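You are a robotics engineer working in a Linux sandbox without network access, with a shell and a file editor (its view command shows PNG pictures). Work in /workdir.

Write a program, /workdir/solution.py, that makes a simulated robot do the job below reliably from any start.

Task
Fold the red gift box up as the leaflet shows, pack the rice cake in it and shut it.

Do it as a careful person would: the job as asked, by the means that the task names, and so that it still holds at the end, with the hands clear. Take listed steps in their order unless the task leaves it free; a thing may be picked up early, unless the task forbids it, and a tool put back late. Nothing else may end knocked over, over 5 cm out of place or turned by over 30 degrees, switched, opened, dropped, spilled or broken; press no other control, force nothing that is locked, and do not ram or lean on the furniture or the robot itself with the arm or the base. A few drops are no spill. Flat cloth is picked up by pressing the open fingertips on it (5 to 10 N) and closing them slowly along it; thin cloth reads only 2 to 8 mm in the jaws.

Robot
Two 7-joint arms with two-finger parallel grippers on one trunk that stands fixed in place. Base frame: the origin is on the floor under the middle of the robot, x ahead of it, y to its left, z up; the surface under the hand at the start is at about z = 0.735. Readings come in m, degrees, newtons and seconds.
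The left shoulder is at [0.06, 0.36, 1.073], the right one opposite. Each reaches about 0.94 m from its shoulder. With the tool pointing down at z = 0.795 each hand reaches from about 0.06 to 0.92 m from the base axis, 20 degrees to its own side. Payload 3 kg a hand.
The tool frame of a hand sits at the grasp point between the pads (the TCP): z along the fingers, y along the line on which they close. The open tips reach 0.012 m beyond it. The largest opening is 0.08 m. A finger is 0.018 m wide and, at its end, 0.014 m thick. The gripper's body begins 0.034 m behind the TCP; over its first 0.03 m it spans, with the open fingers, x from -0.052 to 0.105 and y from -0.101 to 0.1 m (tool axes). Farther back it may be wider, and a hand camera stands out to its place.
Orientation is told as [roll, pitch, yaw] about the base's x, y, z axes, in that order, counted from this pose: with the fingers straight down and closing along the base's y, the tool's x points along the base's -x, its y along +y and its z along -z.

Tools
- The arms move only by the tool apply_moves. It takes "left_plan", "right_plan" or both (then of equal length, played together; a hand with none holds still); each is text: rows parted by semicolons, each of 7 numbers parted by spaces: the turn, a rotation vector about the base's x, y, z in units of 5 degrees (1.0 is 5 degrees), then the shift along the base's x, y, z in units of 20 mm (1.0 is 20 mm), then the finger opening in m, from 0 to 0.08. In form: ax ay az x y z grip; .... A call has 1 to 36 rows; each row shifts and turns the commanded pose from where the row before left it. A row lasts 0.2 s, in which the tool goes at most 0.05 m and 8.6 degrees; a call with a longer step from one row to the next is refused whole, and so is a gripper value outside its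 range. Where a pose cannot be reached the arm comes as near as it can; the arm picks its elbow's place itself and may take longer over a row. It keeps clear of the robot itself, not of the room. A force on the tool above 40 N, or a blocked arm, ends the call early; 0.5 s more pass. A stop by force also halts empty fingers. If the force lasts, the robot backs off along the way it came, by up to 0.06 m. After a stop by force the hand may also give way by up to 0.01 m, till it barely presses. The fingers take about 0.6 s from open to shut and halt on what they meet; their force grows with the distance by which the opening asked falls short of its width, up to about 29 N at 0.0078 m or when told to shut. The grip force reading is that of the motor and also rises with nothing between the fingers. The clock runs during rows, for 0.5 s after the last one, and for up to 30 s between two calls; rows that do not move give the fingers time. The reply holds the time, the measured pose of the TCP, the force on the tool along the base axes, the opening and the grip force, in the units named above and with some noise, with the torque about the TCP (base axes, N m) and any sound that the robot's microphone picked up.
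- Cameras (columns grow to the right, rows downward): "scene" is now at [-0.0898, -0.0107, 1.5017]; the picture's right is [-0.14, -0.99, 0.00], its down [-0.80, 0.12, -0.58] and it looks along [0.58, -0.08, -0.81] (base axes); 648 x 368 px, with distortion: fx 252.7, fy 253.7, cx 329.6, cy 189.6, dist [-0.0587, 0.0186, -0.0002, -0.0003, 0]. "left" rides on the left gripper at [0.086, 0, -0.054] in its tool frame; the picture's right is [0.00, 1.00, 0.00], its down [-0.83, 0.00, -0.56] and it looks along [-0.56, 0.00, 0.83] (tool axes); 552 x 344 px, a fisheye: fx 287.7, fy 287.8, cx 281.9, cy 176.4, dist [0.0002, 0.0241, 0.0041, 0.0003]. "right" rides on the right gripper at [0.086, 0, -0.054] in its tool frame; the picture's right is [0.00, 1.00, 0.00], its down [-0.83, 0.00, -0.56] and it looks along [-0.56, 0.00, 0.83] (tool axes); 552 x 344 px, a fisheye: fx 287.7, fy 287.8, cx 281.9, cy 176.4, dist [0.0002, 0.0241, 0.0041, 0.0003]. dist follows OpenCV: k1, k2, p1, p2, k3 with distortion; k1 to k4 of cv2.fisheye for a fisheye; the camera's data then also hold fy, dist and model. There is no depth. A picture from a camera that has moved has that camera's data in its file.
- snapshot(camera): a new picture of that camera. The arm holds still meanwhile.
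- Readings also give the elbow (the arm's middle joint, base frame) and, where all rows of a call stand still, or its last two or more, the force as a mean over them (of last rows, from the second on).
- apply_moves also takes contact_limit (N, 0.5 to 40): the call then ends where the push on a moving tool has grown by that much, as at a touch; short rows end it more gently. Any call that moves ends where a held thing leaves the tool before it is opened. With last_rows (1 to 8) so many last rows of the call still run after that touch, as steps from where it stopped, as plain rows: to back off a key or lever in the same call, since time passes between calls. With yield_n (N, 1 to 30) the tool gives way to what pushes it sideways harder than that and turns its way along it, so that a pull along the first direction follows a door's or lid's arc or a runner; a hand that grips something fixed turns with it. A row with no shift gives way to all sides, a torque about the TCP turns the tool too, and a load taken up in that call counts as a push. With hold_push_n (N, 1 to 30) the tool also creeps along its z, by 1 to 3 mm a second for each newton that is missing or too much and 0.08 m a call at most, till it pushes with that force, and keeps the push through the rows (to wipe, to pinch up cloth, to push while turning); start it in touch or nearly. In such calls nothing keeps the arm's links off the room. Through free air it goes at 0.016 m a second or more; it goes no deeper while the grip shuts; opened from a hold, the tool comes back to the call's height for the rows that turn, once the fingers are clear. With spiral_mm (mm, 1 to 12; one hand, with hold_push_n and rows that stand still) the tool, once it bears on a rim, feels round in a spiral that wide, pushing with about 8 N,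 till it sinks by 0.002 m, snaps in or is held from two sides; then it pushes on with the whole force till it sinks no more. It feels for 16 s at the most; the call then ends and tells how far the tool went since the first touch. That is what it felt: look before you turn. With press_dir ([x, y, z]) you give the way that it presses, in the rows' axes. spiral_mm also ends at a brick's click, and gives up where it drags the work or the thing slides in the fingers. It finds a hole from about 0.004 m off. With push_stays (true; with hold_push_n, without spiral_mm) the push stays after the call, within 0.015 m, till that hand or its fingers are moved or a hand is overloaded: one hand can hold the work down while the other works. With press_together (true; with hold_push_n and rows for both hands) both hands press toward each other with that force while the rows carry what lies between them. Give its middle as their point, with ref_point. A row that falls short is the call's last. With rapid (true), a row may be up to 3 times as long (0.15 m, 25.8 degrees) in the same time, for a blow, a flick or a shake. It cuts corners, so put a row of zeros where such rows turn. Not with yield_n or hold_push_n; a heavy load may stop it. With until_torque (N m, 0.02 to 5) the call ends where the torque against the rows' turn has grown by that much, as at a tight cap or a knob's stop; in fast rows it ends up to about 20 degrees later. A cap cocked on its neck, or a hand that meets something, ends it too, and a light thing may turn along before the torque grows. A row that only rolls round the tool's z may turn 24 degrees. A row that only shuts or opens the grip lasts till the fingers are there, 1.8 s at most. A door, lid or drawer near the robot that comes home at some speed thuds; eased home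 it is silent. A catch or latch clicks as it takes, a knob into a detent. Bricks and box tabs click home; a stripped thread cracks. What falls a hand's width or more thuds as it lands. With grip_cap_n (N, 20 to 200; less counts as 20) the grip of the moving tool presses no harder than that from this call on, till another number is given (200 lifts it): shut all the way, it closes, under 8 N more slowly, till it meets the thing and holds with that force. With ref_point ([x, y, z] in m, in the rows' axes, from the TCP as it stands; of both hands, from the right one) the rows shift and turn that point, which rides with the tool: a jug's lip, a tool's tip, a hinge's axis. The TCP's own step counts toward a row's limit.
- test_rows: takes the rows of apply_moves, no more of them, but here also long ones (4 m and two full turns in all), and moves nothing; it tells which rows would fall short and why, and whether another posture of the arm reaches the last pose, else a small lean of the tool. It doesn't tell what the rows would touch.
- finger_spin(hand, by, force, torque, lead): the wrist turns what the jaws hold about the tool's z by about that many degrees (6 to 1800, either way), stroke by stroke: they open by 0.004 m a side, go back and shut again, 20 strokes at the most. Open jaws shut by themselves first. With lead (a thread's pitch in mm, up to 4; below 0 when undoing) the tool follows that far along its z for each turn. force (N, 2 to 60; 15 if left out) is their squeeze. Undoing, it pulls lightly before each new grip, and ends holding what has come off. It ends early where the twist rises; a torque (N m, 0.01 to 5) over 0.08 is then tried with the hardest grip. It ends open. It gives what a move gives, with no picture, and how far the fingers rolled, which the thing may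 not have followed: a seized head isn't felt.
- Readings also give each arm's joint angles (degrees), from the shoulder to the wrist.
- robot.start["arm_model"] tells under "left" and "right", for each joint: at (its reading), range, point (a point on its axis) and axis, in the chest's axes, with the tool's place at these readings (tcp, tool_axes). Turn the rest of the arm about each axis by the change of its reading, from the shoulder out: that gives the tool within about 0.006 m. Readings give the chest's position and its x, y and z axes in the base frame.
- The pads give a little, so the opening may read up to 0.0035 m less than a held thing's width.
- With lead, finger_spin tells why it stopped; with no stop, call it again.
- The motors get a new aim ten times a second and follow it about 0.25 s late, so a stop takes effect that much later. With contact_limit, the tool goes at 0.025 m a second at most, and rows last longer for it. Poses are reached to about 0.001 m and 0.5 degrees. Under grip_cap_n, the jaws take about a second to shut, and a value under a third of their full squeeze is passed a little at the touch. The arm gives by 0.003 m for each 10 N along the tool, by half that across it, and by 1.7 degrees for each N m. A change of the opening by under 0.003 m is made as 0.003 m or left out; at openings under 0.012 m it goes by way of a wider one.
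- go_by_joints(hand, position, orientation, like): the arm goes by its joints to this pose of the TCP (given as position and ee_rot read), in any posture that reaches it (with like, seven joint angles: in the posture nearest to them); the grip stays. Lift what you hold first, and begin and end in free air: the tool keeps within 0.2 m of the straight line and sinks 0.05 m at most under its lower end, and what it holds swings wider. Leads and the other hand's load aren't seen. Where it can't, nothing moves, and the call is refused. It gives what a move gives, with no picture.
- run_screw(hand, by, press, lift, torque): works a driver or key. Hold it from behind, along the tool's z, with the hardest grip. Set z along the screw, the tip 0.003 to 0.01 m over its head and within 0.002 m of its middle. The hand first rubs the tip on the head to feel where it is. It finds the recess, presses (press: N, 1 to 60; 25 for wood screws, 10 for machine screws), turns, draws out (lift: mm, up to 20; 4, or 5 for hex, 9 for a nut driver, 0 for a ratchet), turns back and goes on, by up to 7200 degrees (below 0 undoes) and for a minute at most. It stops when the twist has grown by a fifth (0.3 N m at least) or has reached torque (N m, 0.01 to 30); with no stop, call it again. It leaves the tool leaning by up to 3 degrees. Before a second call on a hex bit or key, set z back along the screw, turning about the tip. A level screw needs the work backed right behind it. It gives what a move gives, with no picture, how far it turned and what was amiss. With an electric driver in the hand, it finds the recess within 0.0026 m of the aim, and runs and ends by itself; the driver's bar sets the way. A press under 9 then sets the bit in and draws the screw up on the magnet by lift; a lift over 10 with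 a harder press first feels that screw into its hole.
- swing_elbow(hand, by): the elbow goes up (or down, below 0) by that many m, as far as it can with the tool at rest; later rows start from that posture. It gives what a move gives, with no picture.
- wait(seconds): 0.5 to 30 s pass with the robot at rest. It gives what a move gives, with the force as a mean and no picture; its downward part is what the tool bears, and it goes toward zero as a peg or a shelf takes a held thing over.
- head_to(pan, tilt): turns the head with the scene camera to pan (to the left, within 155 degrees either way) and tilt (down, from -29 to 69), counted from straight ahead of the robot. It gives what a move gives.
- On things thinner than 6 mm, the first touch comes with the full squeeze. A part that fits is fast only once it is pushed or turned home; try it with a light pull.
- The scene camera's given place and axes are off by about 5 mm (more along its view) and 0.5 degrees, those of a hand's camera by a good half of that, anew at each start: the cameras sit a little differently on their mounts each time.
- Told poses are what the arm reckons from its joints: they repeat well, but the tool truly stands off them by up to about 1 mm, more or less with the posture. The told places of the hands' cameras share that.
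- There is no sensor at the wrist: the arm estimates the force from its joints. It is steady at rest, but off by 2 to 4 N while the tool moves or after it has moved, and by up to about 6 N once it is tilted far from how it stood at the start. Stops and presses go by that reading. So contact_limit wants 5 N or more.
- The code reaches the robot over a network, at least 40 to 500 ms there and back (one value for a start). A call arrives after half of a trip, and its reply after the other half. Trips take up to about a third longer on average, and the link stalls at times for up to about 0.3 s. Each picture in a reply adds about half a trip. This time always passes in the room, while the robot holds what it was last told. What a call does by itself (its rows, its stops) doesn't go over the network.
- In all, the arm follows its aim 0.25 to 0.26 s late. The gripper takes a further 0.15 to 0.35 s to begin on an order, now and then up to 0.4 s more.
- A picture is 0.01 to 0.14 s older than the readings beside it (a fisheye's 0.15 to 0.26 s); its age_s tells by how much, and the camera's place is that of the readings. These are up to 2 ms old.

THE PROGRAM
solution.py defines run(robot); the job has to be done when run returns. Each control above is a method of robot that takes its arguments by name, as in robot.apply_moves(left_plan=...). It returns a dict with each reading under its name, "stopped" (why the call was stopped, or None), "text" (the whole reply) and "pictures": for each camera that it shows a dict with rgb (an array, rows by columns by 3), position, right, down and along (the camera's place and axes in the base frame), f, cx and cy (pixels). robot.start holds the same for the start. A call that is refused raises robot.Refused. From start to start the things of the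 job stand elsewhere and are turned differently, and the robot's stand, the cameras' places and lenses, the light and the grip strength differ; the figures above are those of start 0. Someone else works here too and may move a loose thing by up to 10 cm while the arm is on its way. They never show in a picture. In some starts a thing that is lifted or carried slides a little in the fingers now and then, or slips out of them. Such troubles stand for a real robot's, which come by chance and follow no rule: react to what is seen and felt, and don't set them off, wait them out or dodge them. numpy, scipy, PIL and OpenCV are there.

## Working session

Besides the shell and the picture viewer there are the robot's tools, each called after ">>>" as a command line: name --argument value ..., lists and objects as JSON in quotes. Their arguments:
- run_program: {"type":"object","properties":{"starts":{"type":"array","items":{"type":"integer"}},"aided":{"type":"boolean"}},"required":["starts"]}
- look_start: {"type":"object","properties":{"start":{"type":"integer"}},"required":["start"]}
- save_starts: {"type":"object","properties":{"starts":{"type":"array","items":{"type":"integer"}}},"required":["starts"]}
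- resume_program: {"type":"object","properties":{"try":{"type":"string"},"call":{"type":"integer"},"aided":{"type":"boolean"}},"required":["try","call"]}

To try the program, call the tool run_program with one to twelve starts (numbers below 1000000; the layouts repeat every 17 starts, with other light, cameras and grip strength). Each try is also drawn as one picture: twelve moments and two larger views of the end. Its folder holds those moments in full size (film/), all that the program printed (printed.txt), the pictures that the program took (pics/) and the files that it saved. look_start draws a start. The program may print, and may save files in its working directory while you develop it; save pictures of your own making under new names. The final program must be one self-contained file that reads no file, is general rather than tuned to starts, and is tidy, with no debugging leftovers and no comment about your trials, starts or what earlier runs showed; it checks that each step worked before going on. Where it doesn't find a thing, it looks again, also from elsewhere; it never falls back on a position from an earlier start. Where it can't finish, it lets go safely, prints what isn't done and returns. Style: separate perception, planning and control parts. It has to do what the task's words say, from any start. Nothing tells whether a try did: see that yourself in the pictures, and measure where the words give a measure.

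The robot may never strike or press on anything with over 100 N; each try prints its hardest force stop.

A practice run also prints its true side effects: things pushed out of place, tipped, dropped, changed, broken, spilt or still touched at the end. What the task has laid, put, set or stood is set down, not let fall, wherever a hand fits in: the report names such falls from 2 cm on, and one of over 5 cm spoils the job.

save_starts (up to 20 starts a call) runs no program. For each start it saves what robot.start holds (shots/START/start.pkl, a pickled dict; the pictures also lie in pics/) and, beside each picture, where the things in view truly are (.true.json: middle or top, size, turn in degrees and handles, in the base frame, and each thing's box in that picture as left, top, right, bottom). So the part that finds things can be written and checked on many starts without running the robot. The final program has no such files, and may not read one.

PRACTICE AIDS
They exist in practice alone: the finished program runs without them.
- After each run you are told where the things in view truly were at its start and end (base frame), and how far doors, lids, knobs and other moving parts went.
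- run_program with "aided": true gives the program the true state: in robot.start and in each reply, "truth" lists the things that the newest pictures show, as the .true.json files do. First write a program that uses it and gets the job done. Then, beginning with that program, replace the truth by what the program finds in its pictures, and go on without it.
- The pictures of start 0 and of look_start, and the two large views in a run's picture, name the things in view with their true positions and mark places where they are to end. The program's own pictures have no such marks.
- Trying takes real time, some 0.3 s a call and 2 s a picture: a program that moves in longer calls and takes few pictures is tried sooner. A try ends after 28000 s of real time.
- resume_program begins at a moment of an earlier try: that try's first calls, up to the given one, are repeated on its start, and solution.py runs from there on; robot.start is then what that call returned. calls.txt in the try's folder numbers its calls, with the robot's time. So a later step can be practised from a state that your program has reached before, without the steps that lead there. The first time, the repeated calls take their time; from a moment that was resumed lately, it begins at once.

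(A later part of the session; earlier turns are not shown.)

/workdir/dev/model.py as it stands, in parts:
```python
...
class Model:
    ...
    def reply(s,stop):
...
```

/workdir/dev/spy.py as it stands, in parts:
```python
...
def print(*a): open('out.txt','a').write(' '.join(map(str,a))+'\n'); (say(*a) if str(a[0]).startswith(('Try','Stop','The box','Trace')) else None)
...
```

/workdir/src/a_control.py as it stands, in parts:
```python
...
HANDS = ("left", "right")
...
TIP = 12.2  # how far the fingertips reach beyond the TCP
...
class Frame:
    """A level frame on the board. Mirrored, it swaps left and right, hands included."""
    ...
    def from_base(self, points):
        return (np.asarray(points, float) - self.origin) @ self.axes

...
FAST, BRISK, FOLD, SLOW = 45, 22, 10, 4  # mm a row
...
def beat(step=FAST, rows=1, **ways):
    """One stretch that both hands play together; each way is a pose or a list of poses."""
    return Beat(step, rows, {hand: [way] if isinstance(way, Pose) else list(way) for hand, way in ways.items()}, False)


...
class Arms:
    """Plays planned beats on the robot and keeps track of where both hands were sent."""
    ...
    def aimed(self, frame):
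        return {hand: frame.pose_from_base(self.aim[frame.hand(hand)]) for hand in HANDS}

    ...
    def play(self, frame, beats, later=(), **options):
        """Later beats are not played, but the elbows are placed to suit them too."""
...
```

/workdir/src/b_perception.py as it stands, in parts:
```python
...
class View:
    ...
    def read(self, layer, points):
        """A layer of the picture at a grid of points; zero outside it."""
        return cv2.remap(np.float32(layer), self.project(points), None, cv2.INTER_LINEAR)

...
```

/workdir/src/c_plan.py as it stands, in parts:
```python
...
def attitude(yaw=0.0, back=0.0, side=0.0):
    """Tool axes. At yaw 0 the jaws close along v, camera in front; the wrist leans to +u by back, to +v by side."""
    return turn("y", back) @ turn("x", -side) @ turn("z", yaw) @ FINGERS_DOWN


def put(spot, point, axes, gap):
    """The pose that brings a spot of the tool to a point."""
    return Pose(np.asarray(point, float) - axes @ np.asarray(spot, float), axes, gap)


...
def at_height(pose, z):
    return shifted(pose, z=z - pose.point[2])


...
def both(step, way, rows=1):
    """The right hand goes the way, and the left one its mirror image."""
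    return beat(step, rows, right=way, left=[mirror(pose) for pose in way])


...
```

View /workdir/runs/079_start217/film/07_31s.png

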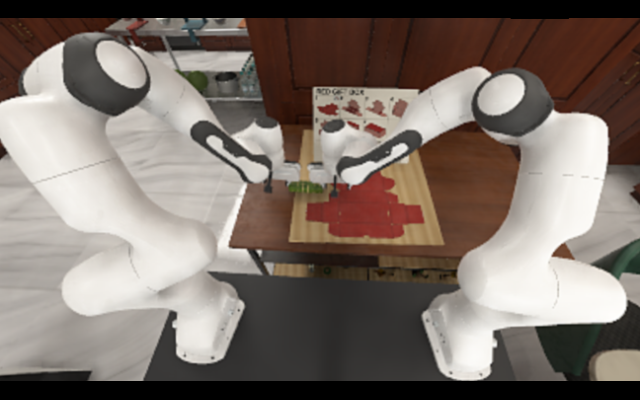

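View /workdir/runs/077_start217/pics/008_left.png

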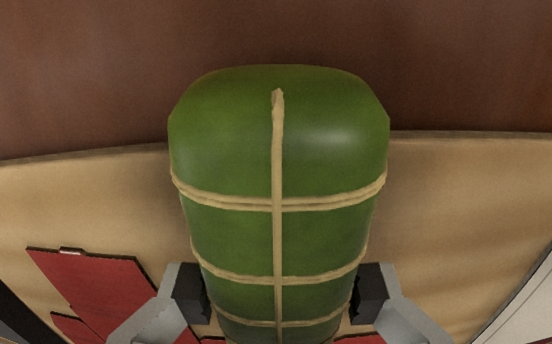

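```bash
cd /workdir && cat > dev/h2.py <<'E'

def run(robot):
    A=Arms(robot); out=open('out.txt','w')
    T=lambda: [t for t in A.reply['truth'] if t['name']=='rice cake'][0]
    def frame():
        c=T(); return Frame(np.array(c['centre'])*1000,(c['yaw']+180)%180-90)
    f=frame()
    def rep(tag,end=' | '):
        R=A.reply; t=[t for t in R['truth'] if t['name']=='rice cake']
        print(tag,'/'.join('%.1f,%.1f'%tuple((np.array(R[h+'_force'])@f.axes)[1:]) for h in HANDS),'g%.2f'%(80-500*(R['left_finger_gap']+R['right_finger_gap'])),
              t and '%s t%d'%(np.int32(np.round(f.from_base(np.array(t[0]['centre'])*1000))),t[0]['tilt']),(R['stopped'] or '')[:20],file=out,flush=True,end=end)
    def end(v,z,lean): return put((0,40+14,TIP),(0,-v,z-20.5),attitude(side=lean),80)
    A.play(f,[beat(BRISK,left=at_height(A.aimed(f)['left'],90))])
    A.play(f,[both(FAST,[end(85,110,0)])._replace(free=True)])
    for z,lean,vs in VARIANTS:
        f=frame(); print('\n',z,lean,':',file=out,end=' ')
        A.play(f,[both(BRISK,[end(82,z,lean)]),beat(rows=2)]); rep('0')
        for v in vs:
            A.play(f,[both(SLOW,[end(v,z,lean)]),beat(rows=2)]); rep('v%g'%v)
        A.play(f,[both(FOLD,[end(v,z+25,lean)]),beat(rows=2)]); rep('lift')
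        A.play(f,[beat(rows=20)]); rep('4s')
        A.play(f,[both(FOLD,[end(v,z+2,lean)]),both(SLOW,[end(80,z+2,lean)])])
    A.play(f,[both(BRISK,[end(80,100,0)])])
E
cat > dev/h.sh <<'E'
h () { ( cat src/a_control.py src/b_perception.py src/c_plan.py; echo "VARIANTS=$2"; cat dev/$1.py ) > solution.py; }
E
. dev/h.sh; h h2 "[(26,0,(70,67)),(22,0,(70,67)),(22,6,(70,67)),(16,8,(70,67)),(30,0,(68,65)),(24,3,(68,65))]"; python3 -c "import ast;ast.parse(open('solution.py').read())"; grep -n "^SLOW\|^FOLD\|^BRISK\|^FAST\|SLOW, \|^TIP" src/*.py | head
```

```text
src/a_control.py:17:TIP = 12.2  # how far the fingertips reach beyond the TCP
src/a_control.py:76:FAST, BRISK, FOLD, SLOW = 45, 22, 10, 4  # mm a row
src/c_plan.py:125:            beat(SLOW, **pushers(-8, -0.6)),
src/c_plan.py:160:            beat(SLOW, right=floor_holder(u, -1))]
src/c_plan.py:164:    return [beat(SLOW, **{hand: shifted(now[hand], z=-depth)})]
src/c_plan.py:170:            beat(SLOW, left=[front_scoop(-112, -3), *start])]
src/c_plan.py:326:            beat(SLOW, right=[palm(-37, -70, 65, 2, -10), palm(-35, -68, 62, 0, 0), palm(-35, -64, 55, 0, 0)]),
src/c_plan.py:374:    return [beat(SLOW, right=side_jaws(4, z, 0, 15)), beat(right=side_jaws(4, z, 0, gap)), beat(rows=2)]
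src/c_plan.py:536:            both(SLOW, [wing_jaws(wall, lid)])]
src/c_plan.py:571:    return [fly(right=drawn_back(start, 50)), beat(BRISK, right=drawn_back(start, 8)), beat(SLOW, right=[start, *arc])]
```

>>> resume_program --try "054_start217" --call 4 --aided true

```text
start 217: the program crashed; ended at 65 s after 27 calls; force stops 7, the hardest at 40 N; side effects: gift roll is still touched; picture: runs/080_start217/film.png
truly, at the start (base frame, m): red gift box middle [0.42, -0.109, 0.745], turned -89.0 degrees; rice cake middle [0.524, 0.124, 0.765], turned -92.0 degrees; red gift box inside top [0.424, -0.109, 0.747], turned -89.0 degrees; red gift box right inner wall middle [0.425, -0.302, 0.745], turned to -0.0 degrees (shut 90.0, open 0.0); red gift box right wall top middle [0.424, -0.27, 0.745], turned to -0.0 degrees (shut 90.0, open 0.0); red gift box right outer wall middle [0.423, -0.237, 0.745], turned to 0.0 degrees (shut 90.0, open 0.0); red gift box right back ear middle [0.497, -0.222, 0.745], turned to 0.0 degrees (shut 90.0, open 0.0); red gift box right front ear middle [0.348, -0.226, 0.745], turned to -0.0 degrees (shut 90.0, open 0.0); red gift box right lid wing middle [0.572, -0.214, 0.745], turned to 0.0 degrees (shut 90.0, open 0.0); red gift box left inner wall middle [0.415, 0.083, 0.745], turned to -0.0 degrees (shut 90.0, open 0.0); red gift box back wall middle [0.496, -0.107, 0.745], turned to -0.0 degrees (shut 90.0, open 0.0); red gift box left wall top middle [0.416, 0.051, 0.745], turned to -0.0 degrees (shut 90.0, open 0.0); red gift box front wall middle [0.344, -0.111, 0.745], turned to 0.0 degrees (shut 90.0, open 0.0); red gift box left back ear middle [0.491, 0.008, 0.745], turned to 0.0 degrees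 (shut 90.0, open 0.0); red gift box left lid wing middle [0.567, 0.003, 0.745], turned to 0.0 degrees (shut 90.0, open 0.0); red gift box left outer wall middle [0.417, 0.019, 0.745], turned to 0.0 degrees (shut 90.0, open 0.0)
truly, at the end (base frame, m): red gift box middle [0.42, -0.109, 0.745], turned -89.0 degrees; rice cake middle [0.533, 0.14, 0.763], turned -94.0 degrees; red gift box inside top [0.424, -0.109, 0.747], turned -89.0 degrees; red gift box left back ear middle [0.491, 0.007, 0.745], turned to 0.0 degrees (shut 90.0, open 0.0); red gift box left lid wing middle [0.567, 0.003, 0.745], turned to 0.0 degrees (shut 90.0, open 0.0); red gift box left outer wall middle [0.417, 0.019, 0.745], turned to 0.0 degrees (shut 90.0, open 0.0); red gift box left wall top middle [0.416, 0.051, 0.745], turned to -0.0 degrees (shut 90.0, open 0.0); red gift box left inner wall middle [0.415, 0.083, 0.745], turned to -0.0 degrees (shut 90.0, open 0.0); red gift box back wall middle [0.496, -0.107, 0.745], turned to -0.0 degrees (shut 90.0, open 0.0); red gift box lid middle [0.57, -0.106, 0.745], turned to -0.0 degrees (shut 90.0, open 0.0); gift box work board middle [0.605, -0.105, 0.739], turned -89.0 degrees; red gift box tuck flap middle [0.641, -0.104, 0.745], turned to -0.0 degrees (shut 90.0, open 0.0); red gift box left front ear middle [0.342, 0.004, 0.745], turned to -0.0 degrees (shut 90.0, open 0.0); red gift box front wall middle [0.344, -0.111, 0.745], turned to 0.0 degrees (shut 90.0, open 0.0); red gift box right lid wing middle [0.572, -0.214, 0.745], turned to 0.0 degrees (shut 90.0, open 0.0); red gift box right back ear middle [0.497, -0.222, 0.745], turned to 0.0 degrees (shut 90.0, open 0.0)
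truly, parts that move: red gift box right inner wall turns from 90 (shut) to 0 (open) degrees: -0 at the start, -0 to -0 on the way, -0 at the end; red gift box right wall top turns from 90 (shut) to 0 (open) degrees: -0 at the start, -0 to -0 on the way, -0 at the end; red gift box right outer wall turns from 90 (shut) to 0 (open) degrees: 0 at the start, 0 to 0 on the way, 0 at the end; red gift box right back ear turns from 90 (shut) to 0 (open) degrees: 0 at the start, 0 to 0 on the way, 0 at the end; red gift box right front ear turns from 90 (shut) to 0 (open) degrees: -0 at the start, -0 to -0 on the way, -0 at the end; red gift box right lid wing turns from 90 (shut) to 0 (open) degrees: 0 at the start, 0 to 0 on the way, 0 at the end; red gift box left inner wall turns from 90 (shut) to 0 (open) degrees: -0 at the start, -0 to -0 on the way, -0 at the end; red gift box back wall turns from 90 (shut) to 0 (open) degrees: -0 at the start, -0 to -0 on the way, -0 at the end
Traceback (most recent call last):
  File "solution.py", line 1495, in run
    A.play(f,[both(FOLD,[end(v,z+2,lean)]),both(SLOW,[end(80,z+2,lean)])])
    ~~~~~~^^^^^^^^^^^^^^^^^^^^^^^^^^^^^^^^^^^^^^^^^^^^^^^^^^^^^^^^^^^^^^^^
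  File "solution.py", line 301, in play
    self.send(self.tracks(frame, beats if whole else beats[:1]), options)
    ~~~~~~~~~^^^^^^^^^^^^^^^^^^^^^^^^^^^^^^^^^^^^^^^^^^^^^^^^^^^^^^^^^^^^
  File "solution.py", line 353, in send
    raise Trouble(stop or "a hand fell short")
<run_path>.Trouble: stopped in row 8 (left hand): the force on the tool passed its limit at 40 N (the readings are from after the stop); the commanded pose is now the measured one
```

```bash
cd /workdir && cat $(ls -d runs/* | tail -1)/out.txt
```

```text
 26 0 : 0 1.6,-0.4/-0.6,-0.3 g0.00 [0 0 0] t0  | v70 2.6,-0.2/-2.3,0.4 g0.20 [0 0 0] t0  | v67 2.6,-0.6/-3.9,1.5 g0.20 [0 0 0] t0  | lift 1.1,-2.7/-3.3,-2.2 g0.20 [ 1  0 19] t8  | 4s -0.5,-1.8/-1.1,1.3 g0.00 [3 1 0] t0  | 
 22 0 : 0 -2.1,1.1/-0.7,1.0 g0.00 [-2 -1 -4] t0  | v70 0.4,-1.5/-1.7,0.7 g0.20 [-2  1 -3] t0  | v67 1.3,-1.8/-2.9,1.4 g0.20 [-2  1 -4] t0  | lift -0.4,-1.8/-2.4,-0.2 g0.20 [-3  1 20] t1  | 4s -1.8,-0.1/-0.2,0.1 g0.00 [-2  2 -3] t0  | 
 22 6 : 0 -0.5,0.3/0.5,1.8 g0.00 [0 0 1] t0  | v70 3.3,0.5/-2.0,1.1 g0.20 [0 0 1] t0  | v67 3.9,-0.5/-2.9,1.2 g0.30 [0 0 1] t0  | lift 0.5,-0.9/-2.0,-0.1 g0.20 [ 0 -1 23] t2  | 4s -1.6,0.2/0.1,0.6 g0.00 [ 6 -1  1] t0  | 
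```

```bash
cd /workdir && python3 - <<'E'
s=open('dev/h2.py').read()
s=s.replace("'g%.2f'%(","'d%.1f'%(500*np.linalg.norm(np.subtract(R['left_position'],R['right_position']))-54),'g%.2f'%(")
s=s.replace("""        A.play(f,[both(FOLD,[end(v,z+2,lean)]),both(SLOW,[end(80,z+2,lean)])])
""","""        down=max(2,25-f.from_base(np.array(T()['centre'])*1000)[2]+2)
        A.play(f,[both(FOLD,[end(v,z+down,lean)]),both(SLOW,[end(82,z+down,lean)])]); rep('laid')
""")
open('dev/h2.py','w').write(s)
E
. dev/h.sh; h h2 "[(22,0,(72,69,66,63,60)),(17,4,(72,69,66,63)),(12,8,(72,69,66,63))]"
```

```text
(no output)
```

>>> resume_program --try "054_start217" --call 4 --aided true

```text
start 217: the program crashed; ended at 58 s after 25 calls; force stops 3, the hardest at 40 N; side effects: gift roll is still touched; picture: runs/081_start217/film.png
truly, at the start (base frame, m): red gift box middle [0.42, -0.109, 0.745], turned -89.0 degrees; rice cake middle [0.524, 0.124, 0.765], turned -92.0 degrees; red gift box inside top [0.424, -0.109, 0.747], turned -89.0 degrees; red gift box right inner wall middle [0.425, -0.302, 0.745], turned to -0.0 degrees (shut 90.0, open 0.0); red gift box right wall top middle [0.424, -0.27, 0.745], turned to -0.0 degrees (shut 90.0, open 0.0); red gift box right outer wall middle [0.423, -0.237, 0.745], turned to 0.0 degrees (shut 90.0, open 0.0); red gift box right back ear middle [0.497, -0.222, 0.745], turned to 0.0 degrees (shut 90.0, open 0.0); red gift box right front ear middle [0.348, -0.226, 0.745], turned to -0.0 degrees (shut 90.0, open 0.0); red gift box right lid wing middle [0.572, -0.214, 0.745], turned to 0.0 degrees (shut 90.0, open 0.0); red gift box left inner wall middle [0.415, 0.083, 0.745], turned to -0.0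 degrees (shut 90.0, open 0.0); red gift box back wall middle [0.496, -0.107, 0.745], turned to -0.0 degrees (shut 90.0, open 0.0); red gift box left wall top middle [0.416, 0.051, 0.745], turned to -0.0 degrees (shut 90.0, open 0.0); red gift box front wall middle [0.344, -0.111, 0.745], turned to 0.0 degrees (shut 90.0, open 0.0); red gift box left back ear middle [0.491, 0.008, 0.745], turned to 0.0 degrees (shut 90.0, open 0.0); red gift box left lid wing middle [0.567, 0.003, 0.745], turned to 0.0 degrees (shut 90.0, open 0.0); red gift box left outer wall middle [0.417, 0.019, 0.745], turned to 0.0 degrees (shut 90.0, open 0.0)
truly, at the end (base frame, m): red gift box middle [0.42, -0.109, 0.745], turned -89.0 degrees; rice cake middle [0.519, 0.121, 0.762], turned -90.0 degrees; red gift box inside top [0.424, -0.109, 0.747], turned -89.0 degrees; red gift box left back ear middle [0.491, 0.008, 0.745], turned to 0.0 degrees (shut 90.0, open 0.0); red gift box left lid wing middle [0.567, 0.003, 0.745], turned to 0.0 degrees (shut 90.0, open 0.0); red gift box left outer wall middle [0.417, 0.019, 0.745], turned to 0.0 degrees (shut 90.0, open 0.0); red gift box back wall middle [0.496, -0.107, 0.745], turned to -0.0 degrees (shut 90.0, open 0.0); red gift box lid middle [0.57, -0.106, 0.745], turned to -0.0 degrees (shut 90.0, open 0.0); red gift box left wall top middle [0.416, 0.051, 0.745], turned to -0.0 degrees (shut 90.0, open 0.0); gift box work board middle [0.605, -0.105, 0.739], turned -89.0 degrees; red gift box left inner wall middle [0.415, 0.083, 0.745], turned to -0.0 degrees (shut 90.0, open 0.0); red gift box tuck flap middle [0.641, -0.104, 0.745], turned to -0.0 degrees (shut 90.0, open 0.0); red gift box left front ear middle [0.342, 0.004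, 0.745], turned to -0.0 degrees (shut 90.0, open 0.0); red gift box front wall middle [0.344, -0.111, 0.745], turned to 0.0 degrees (shut 90.0, open 0.0); red gift box right lid wing middle [0.572, -0.214, 0.745], turned to 0.0 degrees (shut 90.0, open 0.0); red gift box right back ear middle [0.497, -0.222, 0.745], turned to 0.0 degrees (shut 90.0, open 0.0)
truly, parts that move: red gift box right inner wall turns from 90 (shut) to 0 (open) degrees: -0 at the start, -0 to -0 on the way, -0 at the end; red gift box right wall top turns from 90 (shut) to 0 (open) degrees: -0 at the start, -0 to -0 on the way, -0 at the end; red gift box right outer wall turns from 90 (shut) to 0 (open) degrees: 0 at the start, 0 to 0 on the way, 0 at the end; red gift box right back ear turns from 90 (shut) to 0 (open) degrees: 0 at the start, 0 to 0 on the way, 0 at the end; red gift box right front ear turns from 90 (shut) to 0 (open) degrees: -0 at the start, -0 to -0 on the way, -0 at the end; red gift box right lid wing turns from 90 (shut) to 0 (open) degrees: 0 at the start, 0 to 0 on the way, 0 at the end; red gift box left inner wall turns from 90 (shut) to 0 (open) degrees: -0 at the start, -0 to -0 on the way, -0 at the end; red gift box back wall turns from 90 (shut) to 0 (open) degrees: -0 at the start, -0 to -0 on the way, -0 at the end
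Traceback (most recent call last):
  File "solution.py", line 1492, in run
    A.play(f,[both(SLOW,[end(v,z,lean)]),beat(rows=2)]); rep('v%g'%v)
    ~~~~~~^^^^^^^^^^^^^^^^^^^^^^^^^^^^^^^^^^^^^^^^^^^^^
  File "solution.py", line 301, in play
    self.send(self.tracks(frame, beats if whole else beats[:1]), options)
    ~~~~~~~~~^^^^^^^^^^^^^^^^^^^^^^^^^^^^^^^^^^^^^^^^^^^^^^^^^^^^^^^^^^^^
  File "solution.py", line 353, in send
    raise Trouble(stop or "a hand fell short")
<run_path>.Trouble: stopped in row 5 (left hand): the force on the tool passed its limit at 40 N (the readings are from after the stop); the commanded pose is now the measured one
```

```bash
cd /workdir && cat $(ls -d runs/* | tail -1)/out.txt | sed 's/ | /\n   /g'
```

```text
 22 0 : 0 -1.8,1.3/-1.8,2.5 d82.1 g0.00 [0 0 0] t0 
   v72 0.7,1.1/-2.0,1.6 d71.8 g0.00 [0 0 0] t0 
   v69 3.0,-0.1/-3.5,1.9 d69.5 g0.20 [0 0 0] t0 
   v66 4.1,0.3/-3.5,0.8 d66.3 g0.20 [0 0 0] t0 
   v63 4.4,2.4/-4.6,2.9 d63.9 g0.40 [0 0 0] t0 
   v60 4.3,0.0/-4.4,1.9 d61.2 g0.50 [0 0 0] t0 
   lift 1.4,-1.1/-4.0,-1.2 d61.0 g0.40 [-1  0 24] t0 
   4s 1.6,-0.9/-4.1,-1.1 d61.0 g0.40 [-1  0 24] t0 
   laid -1.9,-0.8/1.6,1.5 d82.1 g0.00 [0 0 0] t0 
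   
 17 4 : 0 -1.1,-0.1/-0.9,1.6 d81.3 g0.00 [0 0 0] t0 
   v72 -1.3,0.4/-0.1,1.7 d71.1 g0.20 [ 1  0 -1] t0 
   v69 1.5,1.3/-4.2,3.1 d69.7 g0.50 [ 0 -1 -1] t1 
   v66 8.4,0.5/-9.2,4.2 d68.6 g1.00 [ 0 -1 -1] t1 
   v63 11.0,7.4/-10.4,0.9 d66.8 g1.35 [ 0 -2 -1] t2 
   lift 1.6,-2.0/-2.9,-1.3 d63.8 g0.20 [-2 -5 21] t2 
   4s 1.2,-1.8/-2.4,-1.5 d62.9 g0.20 [-2 -6 22] t2 
   laid -2.2,0.7/1.5,1.2 d81.1 g0.00 [-2 -3  0] t0 
   
 12 8 : 0 -0.2,0.6/1.4,1.5 d79.8 g0.00 [0 0 0] t0 
   v72 1.3,9.4/-0.1,1.4 d70.0 g0.40 [-1  0 -4] t1 
   
```

```bash
cd /workdir && sed -n 1,150p src/a_control.py
```

```text
"""Fold the gift box as its leaflet shows, pack the rice cake and shut the lid.

Lengths are in mm and angles in degrees unless they go to the robot. Work is planned in the box
frame: origin on the board under the middle of the box floor, u toward the lid, v to the left, z up.
"""
import contextlib
import re
from collections import namedtuple

import cv2
import numpy as np
from scipy import ndimage
from scipy.spatial.transform import Rotation

HANDS = ("left", "right")
FINGERS_DOWN = np.diag([-1.0, 1.0, -1.0])
TIP = 12.2  # how far the fingertips reach beyond the TCP

Pose = namedtuple("Pose", "point axes gap")


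class Trouble(Exception):
    """A step did not go as planned."""


def turn(axis, angle):
    return Rotation.from_euler(axis, angle, degrees=True).as_matrix()


def cos_sin(angle):
    return np.cos(np.radians(angle)), np.sin(np.radians(angle))


def steps(start, end, size=12):
    return np.linspace(start, end, int(np.ceil(abs(end - start) / size)) + 1)


def angle_between(axes, other):
    return np.degrees(np.arccos(np.clip((np.trace(axes @ other.T) - 1) / 2, -1, 1)))


class Frame:
    """A level frame on the board. Mirrored, it swaps left and right, hands included."""

    def __init__(self, origin, yaw, side=1):
        self.origin, self.yaw, self.side = np.array(origin, float), yaw, side
        self.flip = np.diag([1.0, side, 1.0])
        self.axes = turn("z", yaw) @ self.flip

    def mirrored(self, side=-1):
        return Frame(self.origin, self.yaw, self.side * side)

    def moved(self, u=0.0, v=0.0, z=0.0, yaw=0.0):
        return Frame(self.to_base((u, v, z)), self.yaw + self.side * yaw, self.side)

    def to_base(self, points):
        return np.asarray(points, float) @ self.axes.T + self.origin

    def from_base(self, points):
        return (np.asarray(points, float) - self.origin) @ self.axes

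    def hand(self, name):
        return name if self.side > 0 else HANDS[name == "left"]

    def pose_to_base(self, pose):
        return Pose(self.to_base(pose.point), self.axes @ pose.axes @ self.flip, pose.gap)

    def pose_from_base(self, pose):
        return Pose(self.from_base(pose.point), self.axes.T @ pose.axes @ self.flip, pose.gap)


# ---------------------------------------------------------------------------------------------
# Control
# ---------------------------------------------------------------------------------------------

FAST, BRISK, FOLD, SLOW = 45, 22, 10, 4  # mm a row
ROW_TURN, CALL_ROWS = 8.3, 36

Beat = namedtuple("Beat", "step rows ways free")


def beat(step=FAST, rows=1, **ways):
    """One stretch that both hands play together; each way is a pose or a list of poses."""
    return Beat(step, rows, {hand: [way] if isinstance(way, Pose) else list(way) for hand, way in ways.items()}, False)


def fly(**ways):
    """A first beat through free air, on which an arm may take up another posture."""
    return beat(**ways)._replace(free=True)


def tilt_and_twist(axes):
    rotation = Rotation.from_matrix(axes @ FINGERS_DOWN)
    _, _, z, w = rotation.as_quat()
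    twist = (2 * np.arctan2(z, w) + np.pi) % (2 * np.pi) - np.pi
    return np.append((rotation * Rotation.from_euler("z", -twist)).as_rotvec()[:2], twist)


def blend(start, end, share):
    """A pose between two others; the hand never twists the far way round, where the wrist's range ends."""
    x, y, twist = (1 - share) * tilt_and_twist(start.axes) + share * tilt_and_twist(end.axes)
    axes = (Rotation.from_rotvec([x, y, 0]) * Rotation.from_euler("z", twist)).as_matrix() @ FINGERS_DOWN
    return Pose(start.point + share * (end.point - start.point), axes, end.gap)


def refined(way):
    return [way[0]] + [blend(a, b, share) for a, b in zip(way, way[1:])
                       for share in np.linspace(0, 1, 2 + int(angle_between(a.axes, b.axes) / 20))[1:]]


def rows_along(way, step):
    """How many rows it takes to reach each pose of a way from its first."""
    legs = [max(np.linalg.norm(b.point - a.point) / step, angle_between(a.axes, b.axes) / ROW_TURN, 1e-6)
            for a, b in zip(way, way[1:])]
    return np.concatenate([[0], np.cumsum(legs)])


def sample(way, marks, count):
    poses = []
    for mark in np.linspace(0, marks[-1], count + 1)[1:]:
        leg = min(np.searchsorted(marks, mark - 1e-9), len(way) - 1)
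        poses.append(blend(way[leg - 1], way[leg], (mark - marks[leg - 1]) / (marks[leg] - marks[leg - 1])))
    return poses


def row_text(start, end):
    swing = Rotation.from_matrix(end.axes @ start.axes.T).as_rotvec(degrees=True)
    numbers = [*swing / 5, *(end.point - start.point) / 20, end.gap / 1000]
    return " ".join(f"{number:.5f}" for number in numbers)


class Arm:
    """Kinematics of one arm, for many postures at once."""

    def __init__(self, start, hand):
        model, chest = start["arm_model"][hand], np.array(start["chest position"])
        to_base = np.array(start["chest axes"]).T
        self.home, self.limits = np.radians(model["at"]), np.radians(model["range"]).T
        self.points = (np.array(model["point"]) @ to_base.T + chest) * 1000
        self.axes = np.array(model["axis"]) @ to_base.T
        self.axes /= np.linalg.norm(self.axes, axis=1, keepdims=True)
        self.tcp = (to_base @ model["tcp"] + chest) * 1000
        self.tool = to_base @ np.array(model["tool_axes"]).T
        self.outward = 1 if hand == "left" else -1

    def forward(self, joints):
        """The joints' points and axes, the TCP and the tool's axes."""
        swing, shift = np.eye(3) + np.zeros((len(joints), 3, 3)), np.zeros((len(joints), 3))
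        points, axes = [], []
        for point, axis, angle in zip(self.points, self.axes, (joints - self.home).T):
```

```bash
cd /workdir && sed -n 150,370p src/a_control.py
```

```text
        for point, axis, angle in zip(self.points, self.axes, (joints - self.home).T):
            points.append(swing @ point + shift)
            axes.append(swing @ axis)
            swing = swing @ Rotation.from_rotvec(angle[:, None] * axis).as_matrix()
            shift = points[-1] - swing @ point
        return np.stack(points, 1), np.stack(axes, 1), swing @ self.tcp + shift, swing @ self.tool

    def reach(self, pose, joints, rounds, plane=None):
        """Least-motion steps toward the pose, as the controller takes them; a plane's normal also places the elbow."""
        for _ in range(rounds):
            points, axes, tcp, tool = self.forward(joints)
            error = np.hstack([(pose.point - tcp) / 300,
                               Rotation.from_matrix(pose.axes @ tool.transpose(0, 2, 1)).as_rotvec()])
            rates = np.dstack([np.cross(axes, tcp[:, None] - points) / 300, axes])
            if plane is not None:
                lift = np.einsum("njk,nk->nj", np.cross(axes, points[:, 3:4] - points), plane) * (np.arange(7) < 3)
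                error = np.column_stack([error, np.einsum("nk,nk->n", points[:, 0] - points[:, 3], plane) / 300])
                rates = np.dstack([rates, lift / 300])
            gram = rates.transpose(0, 2, 1) @ rates + 1e-4 * np.eye(error.shape[1])
            step = (rates @ np.linalg.solve(gram, error[..., None]))[..., 0]
            joints = joints + step / np.maximum(1, np.abs(step).max(1, keepdims=True) / 0.3)
        return joints, np.linalg.norm(error, axis=1)

    def swivel_axes(self, wrist):
        """The outward and upward directions across the line from the shoulder to the wrist."""
        along = wrist - self.points[0]
        level = np.cross([0, 0, 1], along)
        up = np.cross(along, level)
        level, up = (axis / np.linalg.norm(axis, axis=-1, keepdims=True) for axis in (level, up))
        return self.outward * level, up

    def swivel(self, joints):
        """How far the elbow is swung outward from upright."""
        points = self.forward(joints)[0]
        out, up = (((points[:, 3] - points[:, 0]) * axis).sum(1) for axis in self.swivel_axes(points[:, 4]))
        return np.degrees(np.arctan2(out, up))

    def swung(self, pose, joints, swivel):
        """The postures with the tool still at the pose and the elbow swung to the given angles, which must be near."""
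        out, up = self.swivel_axes(self.forward(joints)[0][:, 4])
        c, s = cos_sin(np.reshape(swivel, (-1, 1)))
        return self.reach(pose, joints, 4, c * out - s * up)[0]

    def swings(self, pose, joints):
        """For each posture, itself and those that the elbow swings to without meeting a limit or flipping the wrist."""
        found = [joints]
        for step in (-10, 10):
            now = joints
            for _ in range(7):
                swivel = self.swivel(now) + step
                then = self.swung(pose, now, swivel)
                free = (self.room(then) > np.minimum(0.5, self.room(now))) & (np.abs(then - now).max(1) < 0.5)
                useful = np.abs(swivel - 55) < np.maximum(40, np.abs(swivel - step - 55))
                now = np.where((free & useful)[:, None], then, now)
                found.append(now)
        return np.stack(found, 1)

    def elbow_out(self, pose):
        """A posture for the pose from which the elbow can be swung without passing over the shoulder."""
        heading = -self.outward * np.degrees(np.arctan2(*(pose.point - self.points[0])[1::-1]))
        joints = self.reach(pose, np.radians([[heading - 60, 45, 80, 130, -45, 65, 0]]), 30)[0]
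        for swivel in steps(self.swivel(joints)[0], 20):
            joints = self.swung(pose, joints, swivel)
        joints[:, 6] = (joints[:, 6] - self.limits[0, 6]) % (2 * np.pi) + self.limits[0, 6]
        return joints

    def stretch(self, pose):
        """How far the wrist is from the shoulder, as a share of what the arm reaches with ease."""
        return np.linalg.norm(pose.point - 220 * pose.axes[:, 2] - self.points[0]) / 770

    def room(self, joints):
        """The least distance of a joint from its limit, or of the wrist from lying straight, in tens of degrees."""
        low, high = self.limits
        return np.degrees(np.minimum(np.minimum(joints - low, high - joints).min(1), joints[:, 5])) / 10

    def follow(self, joints, poses):
        """Where each posture ends after the poses, and its ease on the way: from 1 on, all joints have room."""
        ease = np.full(len(joints), np.inf)
        for pose in poses:
            before, (joints, error) = joints, self.reach(pose, joints, 3)
            stride = np.degrees(np.abs(joints - before)).max(1)
            ease = np.min([ease, self.room(joints), 3 - error / 0.004, 3.2 - stride / 10, self.swivel(joints) / 12], 0)
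        return joints, ease


class Arms:
    """Plays planned beats on the robot and keeps track of where both hands were sent."""

    def __init__(self, robot):
        self.robot, self.reply = robot, robot.start
        self.arm = {hand: Arm(robot.start, hand) for hand in HANDS}
        self.aim = {hand: self.measured(hand) for hand in HANDS}
        self.heard = ""

    def call(self, control, **arguments):
        try:
            self.reply = {**self.reply, **getattr(self.robot, control)(**arguments)}
        except self.robot.Refused as refusal:
            raise Trouble(str(refusal)) from refusal
        self.heard += self.reply["text"].partition("heard:")[2]
        return self.reply

    def measured(self, hand):
        axes = Rotation.from_euler("xyz", self.reply[hand + "_ee_rot"], degrees=True).as_matrix() @ FINGERS_DOWN
        return Pose(np.array(self.reply[hand + "_position"]) * 1000, axes, float(np.clip(self.gap(hand), 0, 80)))

    def gap(self, hand):
        return self.reply[hand + "_finger_gap"] * 1000

    def grip(self, hand):
        return self.reply[hand + "_grip_force"]

    def pinches(self, hand):
        """Whether the jaws, told to shut, have card between them."""
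        return self.aim[hand].gap == 0 and 1.5 < self.gap(hand) < 13

    def force(self, hand):
        return np.array(self.reply[hand + "_force"])

    def joints(self, hand):
        return np.radians([self.reply[hand + "_joint angles"]])

    def aimed(self, frame):
        return {hand: frame.pose_from_base(self.aim[frame.hand(hand)]) for hand in HANDS}

    def settle(self, hand):
        """Takes the pose of an unloaded hand as its aim, since the controller's aim drifts at stops and releases."""
        if np.linalg.norm(self.force(hand)) < 7:
            self.aim[hand] = self.measured(hand)._replace(gap=self.aim[hand].gap)

    def tracks(self, frame, beats):
        """The pose of each hand after every row, beginning with the one it starts from."""
        tracks = {hand: [self.aim[hand]] for hand in HANDS}
        for step, least, ways, _ in beats:
            ways = {frame.hand(hand): refined([tracks[frame.hand(hand)][-1], *map(frame.pose_to_base, way)])
                    for hand, way in ways.items()}
            marks = {hand: rows_along(way, step) for hand, way in ways.items()}
            count = max([least] + [int(np.ceil(mark[-1] - 0.01)) for mark in marks.values()])
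            for hand, track in tracks.items():
                track += sample(ways[hand], marks[hand], count) if hand in ways else [track[-1]] * count
        return tracks

    def play(self, frame, beats, later=(), **options):
        """Later beats are not played, but the elbows are placed to suit them too."""
        free = beats[0].free
        flight = len(self.tracks(frame, beats[:1])["left"]) if free and len(beats) + len(later) > 1 else 0
        hands = {frame.hand(hand) for each in (*beats, *later) for hand in each.ways}
        tracks = self.tracks(frame, [*beats, *later])
        whole = all([self.place_elbow(hand, tracks[hand], 1 if free else 0.3, flight) for hand in sorted(hands)])
        for hand in map(frame.hand, beats[0].ways if free else ()):
            self.settle(hand)
        self.send(self.tracks(frame, beats if whole else beats[:1]), options)
        if not whole:
            tracks = self.tracks(frame, [*beats[1:], *later])
            for hand in sorted(hands):
                self.place_elbow(hand, tracks[hand], 1, 0)
            self.send(self.tracks(frame, beats[1:]), options)

    def place_elbow(self, hand, track, enough, flight):
        """Swings the elbow, with the tool at rest, to where the arm follows the track best.

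        Tells whether that will do, or another swing is due after the first poses of the track, the flight.
        """
        arm, joints = self.arm[hand], self.joints(hand)
        if track[-1] is track[0] or arm.swivel(joints)[0] < 4 or arm.follow(joints, track[1:])[1][0] >= enough:
            return True
        postures = arm.swings(track[0], joints)[0]
        ease, whole = arm.follow(postures, track)[1], True
        if flight and ease.max() < 1:
            landed, first = arm.follow(postures, track[:flight])
            second = arm.follow(arm.swings(track[flight - 1], landed).reshape(-1, 7), track[flight - 1:])[1]
            in_two = np.minimum(first, second.reshape(len(postures), -1).max(1))
            if in_two.max() > ease.max() + 0.2:
                ease, whole = in_two, False
        rise = arm.forward(postures)[0][:, 3, 2] - arm.forward(joints)[0][0, 3, 2]
        best = np.argmax(np.minimum(ease, 1.8) + 0.2 * (np.abs(rise) < 1) - arm.swivel(postures) / 400)
        if abs(rise[best]) >= 1:
            self.call("swing_elbow", hand=hand, by=float(rise[best]) / 1000)
            self.settle(hand)
        return whole

    def send(self, tracks, options):
        """Sends the tracks as rows.

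        Card that gives way in the jaws is reported as a thing lost, and a hand that presses may be stopped by a jolt:
        the rows go on after the first kind of stop, and twice after the second.
        """
        jolts = 0
        while len(tracks["left"]) > 1:
            parts = {hand: track[:CALL_ROWS + 1] for hand, track in tracks.items()}
            moving = [hand for hand, part in parts.items() if part[-1] is not part[0]] or HANDS
            plans = {hand + "_plan": ";".join(map(row_text, parts[hand], parts[hand][1:])) for hand in moving}
            self.call("apply_moves", **plans, **options)
            stop = self.reply["stopped"] or ""
            self.aim = {hand: part[-1] for hand, part in parts.items()}
            if not stop and "out of reach" not in self.reply["text"]:
                tracks = {hand: track[CALL_ROWS:] for hand, track in tracks.items()}
                continue
            rows = min([len(parts["left"]) - 1] + [int(row) for row in re.findall(r"row (\d+)", stop)])
            for hand in HANDS if stop else moving:
                self.aim[hand] = self.measured(hand)._replace(gap=parts[hand][rows].gap)
            jolts += "held thing left" not in stop
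            if not stop or jolts > 2 or "contact_limit" in options:
                raise Trouble(stop or "a hand fell short")
            tracks = self.rest_of(tracks, rows, moving)

    def rest_of(self, tracks, rows, moving):
        """The tracks from where the hands were stopped, which may be a little before the end of so many rows."""
        def distance(row):
            return sum(np.linalg.norm(tracks[hand][row].point - self.aim[hand].point) for hand in moving).round()
        reached = min(range(rows, 0, -1), key=distance)
        return {hand: [self.aim[hand], *(blend(self.aim[hand], track[reached], share) for share in (1 / 3, 2 / 3)),
                       *track[reached:]] for hand, track in tracks.items()}

    def spread_elbows(self):
        """Brings both elbows outward, where the arms keep clear of each other; the hands end where they are."""
        for hand, pose in self.aim.items():
            angles = Rotation.from_matrix(pose.axes @ FINGERS_DOWN).as_euler("xyz", degrees=True)
            with contextlib.suppress(Trouble):
                self.call("go_by_joints", hand=hand, position=list(pose.point / 1000), orientation=list(angles),
                          like=list(np.degrees(self.arm[hand].elbow_out(pose)[0])))
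```

```bash
cd /workdir && sed -n 1,60p src/c_plan.py; sed -n 1,148p src/d_job.py
```

```text
# ---------------------------------------------------------------------------------------------
# Planning
# ---------------------------------------------------------------------------------------------

FRONT, BACK = (-HALF_WIDTH, CARD / 2), (HALF_WIDTH, CARD / 2)  # (u, z) of the two long creases
SCOOP_GAP = 24


def attitude(yaw=0.0, back=0.0, side=0.0):
    """Tool axes. At yaw 0 the jaws close along v, camera in front; the wrist leans to +u by back, to +v by side."""
    return turn("y", back) @ turn("x", -side) @ turn("z", yaw) @ FINGERS_DOWN


def put(spot, point, axes, gap):
    """The pose that brings a spot of the tool to a point."""
    return Pose(np.asarray(point, float) - axes @ np.asarray(spot, float), axes, gap)


def pad(finger, point, axes, gap):
    """The end of the pad of the finger on the tool's +y (1) or -y (-1) side is at the point."""
    return put((0, finger * gap / 2, TIP), point, axes, gap)


def tips(point, axes, gap):
    """The fingertips stand on the point, with their lowest corner at its height."""
    corners = np.array([(x, y, z) for x, z in ((-9, 8.5), (-5.5, TIP), (5.5, TIP), (9, 8.5))
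                        for y in (-gap / 2 - 13, gap / 2 + 13)])
    pose = put((0, 0, TIP), point, axes, gap)
    return shifted(pose, z=point[2] - (corners @ axes[2] + pose.point[2]).min())


def shifted(pose, u=0.0, v=0.0, z=0.0):
    return pose._replace(point=pose.point + (u, v, z))


def drawn_back(pose, distance):
    return pose._replace(point=pose.point - distance * pose.axes[:, 2])


def at_height(pose, z):
    return shifted(pose, z=z - pose.point[2])


def upright(pose):
    return pose._replace(axes=attitude(np.degrees(tilt_and_twist(pose.axes)[2])))


def about(crease, radius, elevation, v):
    """A point at that radius from a long crease; elevation counts from +u."""
    c, s = cos_sin(elevation)
    return np.array([crease[0] + radius * c, v, crease[1] + radius * s])


def mirror(pose):
    flip = np.diag([1.0, -1.0, 1.0])
    return Pose(flip @ pose.point, flip @ pose.axes @ flip, pose.gap)




# ---------------------------------------------------------------------------------------------
# The job, step by step
# ---------------------------------------------------------------------------------------------

PLAIN, MIRRORED = 1, -1  # mirrored, a plan for the right hand and side is played by the left hand on the left side
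SIDE = {PLAIN: "right", MIRRORED: "left"}
TRIES = 3
ARM_STIFFNESS = 4.5  # N for each mm


class GiveUp(Exception):
    """A step did not work however often it was tried."""


class Job:
    def __init__(self, robot):
        self.arms = Arms(robot)
        self.eyes = Eyes(self.arms)
        self.box = self.board = self.cake = None
        self.seen = FLAT
        self.moved_last = ()

    # Means that all steps share

    def now(self, side):
        return self.arms.aimed(self.box.frame.mirrored(side))

    def angle(self, crease):
        return self.box.angles[crease]

    def wall_and_lid(self):
        return self.angle("back wall"), self.angle("back wall") + self.angle("lid")

    def expect(self, angles, shift=0):
        self.box = Box(self.box.frame.moved(shift), {**self.box.angles, **angles})

    def play(self, side, beats, later=(), **options):
        """After a stop, a hand that holds the box goes back to where it began."""
        frame, before = self.box.frame.mirrored(side), self.now(side)
        hands = {hand for each in beats for hand in each.ways}
        pinching = {hand for hand in hands if self.arms.pinches(frame.hand(hand))}
        self.moved_last = [frame.hand(hand) for hand in hands]
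        try:
            self.arms.play(frame, beats, later, **options)
        except Trouble:
            pinching = {hand for hand in pinching if self.arms.pinches(frame.hand(hand))}
            holders = {hand: before[hand] for hand in HANDS if hand not in hands or hand in pinching}
            if holders:
                self.arms.play(frame, [beat(FOLD, **holders)])
            raise

    def within_reach(self, side, plans):
        """The first of the plans that stretches neither arm, else the one that stretches them least."""
        frame = self.box.frame.mirrored(side)

        def stretch(plan):
            return max(self.arms.arm[frame.hand(hand)].stretch(frame.pose_to_base(pose)) for each in plan
                       for hand, way in each.ways.items() for pose in way)
        return min(plans, key=lambda plan: max(stretch(plan), 1))

    def bear_down(self, side, hand, force):
        """A hand that touches the card sinks or rises until it presses with about that force."""
        missing = force - self.arms.force(self.box.frame.mirrored(side).hand(hand))[2]
        if abs(missing) > 3:
            self.play(side, bear_down(self.now(side), hand, np.clip(missing / ARM_STIFFNESS, -3, 3.5)))

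    def back_off(self):
        free = [hand for hand in self.moved_last if not self.arms.pinches(hand)]
        for plan in (draw_back, stand_up) if free else ():
            with contextlib.suppress(Trouble):
                self.arms.play(GROUND, plan(self.arms.aimed(GROUND), free))
                return

    def look(self, changed=()):
        """Measures the box anew; if it is not to be made out, again from farther off."""
        for _ in range(TRIES):
            held = any(map(self.arms.pinches, HANDS))
            box = locate_box(self.box, self.eyes.views(), changed, self.seen, 1.2 if held else 3)
            if box:
                self.box, self.seen = box, box.angles
                return
            self.back_off()
        raise GiveUp("the box is not to be seen")

    def attempt(self, what, step, *arguments):
        """Repeats a step until it tells that it has worked."""
        for _ in range(TRIES):
            try:
                if step(*arguments):
                    return
                print(f"Trying to {what}: it has not worked yet.")
            except Trouble as trouble:
                print(f"Trying to {what}: {trouble}.")
                self.back_off()
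                if self.board:
                    self.look([crease for crease in ("front wall", "back wall", "lid") if self.angle(crease) < 80])
        raise GiveUp(f"could not {what}")

    def folded(self, crease, expected, least):
        """Looks whether a crease has been folded far enough."""
        self.expect({crease: expected})
        self.look([crease])
        return (self.angle(crease) - least) * (expected - least) >= 0

    def hold(self, side, hand, plan):
        """Unless the hand pinches card already, it takes hold by the plan."""
        def take():
            self.play(side, plan(self.now(side)))
            if not self.arms.pinches(holder):
                raise Trouble("the jaws are empty")
            return True
        holder = self.box.frame.mirrored(side).hand(hand)
        if not self.arms.pinches(holder):
            self.attempt("take hold of the box", take)

    def hold_front_wall(self, side=PLAIN):
        self.hold(side, "left", lambda now: take_front_wall(now, self.angle("front wall")))

    def hold_right_wall(self):
        self.hold(PLAIN, "right", lambda _: clamp_side())

    def hold_left_wall(self):
        self.hold(PLAIN, "left", take_side_wall)

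    def hold_lid(self, low):
        self.hold(MIRRORED, "left", lambda now: take_lid(now, *self.wall_and_lid(), low))

    def regrip_lid(self, changed, low):
        """Lets the box settle on the board before it is measured."""
        self.play(MIRRORED, set_gap(self.now(MIRRORED), "left", 30))
        self.look(changed)
        self.play(MIRRORED, retake_lid(*self.wall_and_lid(), low))

    # Finding things and making room

    def survey(self):
        blank = find_blank(self.eyes.views())
        if not blank:
            pan, tilt = self.arms.reply["head pan, tilt"]
            self.arms.call("head_to", pan=-20 * np.sign(pan), tilt=tilt)
            self.arms.play(GROUND.moved(420, -120), survey(0))
            return False
        self.box, views = blank, []
        for view in (0, 1):
            self.play(PLAIN, survey(view))
            views += self.eyes.views()
```

```bash
cd /workdir && sed -n 392,491p src/b_perception.py; sed -n 330,366p src/d_job.py; sed -n 478,517p src/d_job.py
```

```text
    return blank.moved(u, v, yaw=yaw)


CAKE_HULL = np.array([(along, girth * np.cos(angle), girth * np.sin(angle))
                      for along, girth in ((-1, 0.7), (-0.9, 1), (0.9, 1), (1, 0.7))
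                      for angle in np.arange(16) * np.pi / 8]) * CAKE_SIZE / 2


def cake_hull(cake, margin=0):
    return CAKE_HULL * (1 + 2 * margin / CAKE_SIZE) @ (turn("z", cake.yaw) @ turn("y", cake.pitch)).T + cake.centre


def resting_height(board, place, yaw):
    """A cake whose middle is off the board lies on the table, or leans on the board's edge."""
    line = board.from_base(Frame((*place, 0), yaw).to_base([(along, 0, 0) for along in range(-60, 61, 10)]))
    off_board = (np.abs(line[:, :2]) > BOARD_HALF).any(1).mean()
    return TABLE_TOP + CAKE_SIZE[2] / 2 + (BOARD / max(1, 2 * off_board) if off_board < 1 else 0)


def fit_cake(cake, views):
    """The pose nearby whose silhouettes hold the most green and the least else.

    Also gives by how many square mm the green prevails within them, less the green that is left around them.
    A picture in which something stands before the cake does not count.
    """
    layers = [2 * np.float32(view.leaf) - (view.leaf | view.wood | view.red) for view in views]

    def score(pose):
        hull = cake_hull(Cake(pose[:3], *pose[3:]))
        green = sum(max(view.within(layer, hull), 0) for view, layer in zip(views, layers))
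        return green - 30 * (pose[2] - cake.centre[2]) ** 2 - 3 * pose[4] ** 2
    pose = climb(score, [*cake.centre, cake.yaw, cake.pitch], (4, 4, 4, 4, 4), 4)
    fitted = Cake(pose[:3], *pose[3:])
    around = [view.within(view.leaf, cake_hull(fitted, 20)) - view.within(view.leaf, cake_hull(fitted, 4))
              for view in views]
    return fitted, score(pose) - sum(around)


def find_cake(views, board, near, radius):
    """Tries the cake on every patch of green that lies within a radius of a place."""
    frame = Frame((*near[:2], TABLE_TOP + (BOARD + CAKE_SIZE[2]) / 2), 0)
    offsets = np.arange(-radius - 70, radius + 70, 5.0)
    green = np.uint8(plan_view(views, "green", frame, offsets, offsets, 0) > 0.55)
    green = cv2.morphologyEx(green, cv2.MORPH_CLOSE, np.ones((3, 3)))
    patches, count = ndimage.label(green)
    fits = [(None, 2500)]
    for cells in (offsets[np.argwhere(patches == label + 1)] for label in range(count)):
        if 60 < len(cells) < 700 and np.linalg.norm(cells.mean(0)) < radius:
            place, along = near[:2] + cells.mean(0), np.linalg.eigh(np.cov(cells.T))[1][:, 1]
            yaw = np.degrees(np.arctan2(along[1], along[0]))
            fits.append(fit_cake(Cake(np.append(place, resting_height(board, place, yaw)), yaw, 0), views))
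    return max(fits, key=lambda fit: fit[1])[0]


def follow_cake(views, board, cake):
    """The cake where it was last seen, or else near by."""
    fitted, score = fit_cake(cake, views)
    return fitted if score > 3000 else find_cake(views, board, cake.centre, 200)


def find_held_cake(views, jaws):
    """The cake may have slid along the jaws."""
    yaw = np.degrees(np.arctan2(*jaws.axes[1::-1, 0]))
    return fit_cake(Cake(jaws.point + CAKE_GRIP_HEIGHT * jaws.axes[:, 2], yaw, 0), views)[0]


def cake_is_inside(box, views):
    """Whether green shows in the box's mouth, and none on the rim or beside the box."""
    def green(margin):
        corners = [(u * (HALF_WIDTH + margin), v * (HALF_LENGTH + margin), WALL) for u in (-1, 1) for v in (-1, 1)]
        return sum(view.within(view.leaf, box.frame.to_base(corners)) for view in views)
    return green(6) > 1200 and green(40) < 1.15 * green(6)


def lid_is_down(box, views):
    """Whether the gold print on the lid shows in the box's mouth."""
    mouth = level_grid(box.frame, np.arange(-38, 20, 2), np.arange(-76, 77, 2), WALL + CARD)
    return np.median([view.read(view.wood, mouth).mean() for view in views]) > 0.17


class Eyes:
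    """Takes pictures with all three cameras and keeps the errors of their mounts."""

    def __init__(self, arms):
        self.arms, self.mounts = arms, {camera: np.zeros(6) for camera in ("scene", *HANDS)}

    def views(self):
        return [View(self.arms.call("snapshot", camera=camera)["pictures"][camera], mount)
                for camera, mount in self.mounts.items()]

    def calibrate(self, blank, views):
        """Fits the flat blank and the mounts together; None if the pictures do not agree on one place."""
        blank, agreeing = fit_box(blank, blank, [8, 8, 3] + [2] * len(CREASES), views, (12, 8, 5, 3, 2.5, 2.5),
                                  list(self.mounts.values()))
        red, wood = overlap(blank, views)
        if agreeing >= 600 and (wood <= 0.15 * red).all():
            return blank._replace(angles=FLAT)
        for mount in self.mounts.values():
            mount[:] = 0
        return None
        if latched:
            self.expect({outer: 90, top: 82, inner: 98, f"{SIDE[side]} front ear": 90, f"{SIDE[side]} back ear": 90,
                         "front wall": 88, "back wall": 88})
            if side == MIRRORED:
                self.play(side, let_go_lid(self.now(side)))
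        self.play(side, leave_side(self.now(side)))
        self.look([] if latched else [outer, top, inner])
        return latched

    def latch(self, side):
        """The tab lies over its slot when the double wall is squeezed just flat; a harder squeeze keeps it up."""
        hand, asked = SIDE[side], 7.0
        self.play(side, seat_side())
        for _ in range(7):
            self.play(side, squeeze_side(asked, 21))
            gap, grip = self.arms.gap(hand), self.arms.grip(hand)
            if gap < DOUBLE_WALL - 1.5:
                return
            for stroke in (press_side(asked, 10.5), squeeze_side(asked, 13)):
                if "click" not in self.arms.heard:
                    self.play(side, stroke)
            if "click" in self.arms.heard:
                self.play(side, squeeze_side(0, 20))
                return
            stiffness = np.clip(grip / max(gap - asked, 0.5), 2, 8)
            asked = max(DOUBLE_WALL - (10 if gap < DOUBLE_WALL + 0.5 else max(12, grip + 3)) / stiffness, 0)

    # The rice cake

    def open_lid(self):
        self.attempt("fold the left lid wing", self.fold_wing, MIRRORED)
        self.attempt("bend the lid back", self.push_lid_back)
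        self.play(PLAIN, leave_side(self.now(PLAIN)))
        self.look()

    def push_lid_back(self):
        self.hold_right_wall()

    def lid_stays_down(self):
        """With both hands clear, the lid springs up again unless its flap is in the box."""
        for side in (PLAIN, MIRRORED):
            self.play(side, park(self.now(side)))
        self.expect({"lid": 90, "tuck flap": 88})
        self.look(["lid"])
        down = lid_is_down(self.box, self.eyes.views())
        if not down:
            self.expect({"lid": 46, "tuck flap": 48})
        return down

    def let_go(self):
        if self.holds_cake():
            self.set_cake_down(self.cake)
        now = self.arms.aimed(GROUND)
        self.arms.play(GROUND, [beat(**{hand: now[hand]._replace(gap=max(now[hand].gap, 24)) for hand in HANDS})])
        for _ in range(2):
            self.arms.play(GROUND, draw_back(self.arms.aimed(GROUND), HANDS))


def run(robot):
    job = Job(robot)
    stages = [("finding the things", job.make_room),
              ("front and back wall", job.fold_long_walls),
              ("ears and outer walls", job.fold_ears_and_flaps),
              ("inner walls", job.fold_double_walls),
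              ("opening the lid", job.open_lid),
              ("packing the rice cake", job.pack_cake),
              ("lid wings and tuck flap", job.fold_lid_flaps),
              ("shutting the lid", job.shut_lid)]
    for index, (_, stage) in enumerate(stages):
        try:
            stage()
        except (GiveUp, Trouble) as reason:
            print(f"Stopped: {reason}. Not done: {', '.join(name for name, _ in stages[index:])}.")
            with contextlib.suppress(Trouble):
                job.let_go()
            return
    print("The box is folded, packed and shut.")
```

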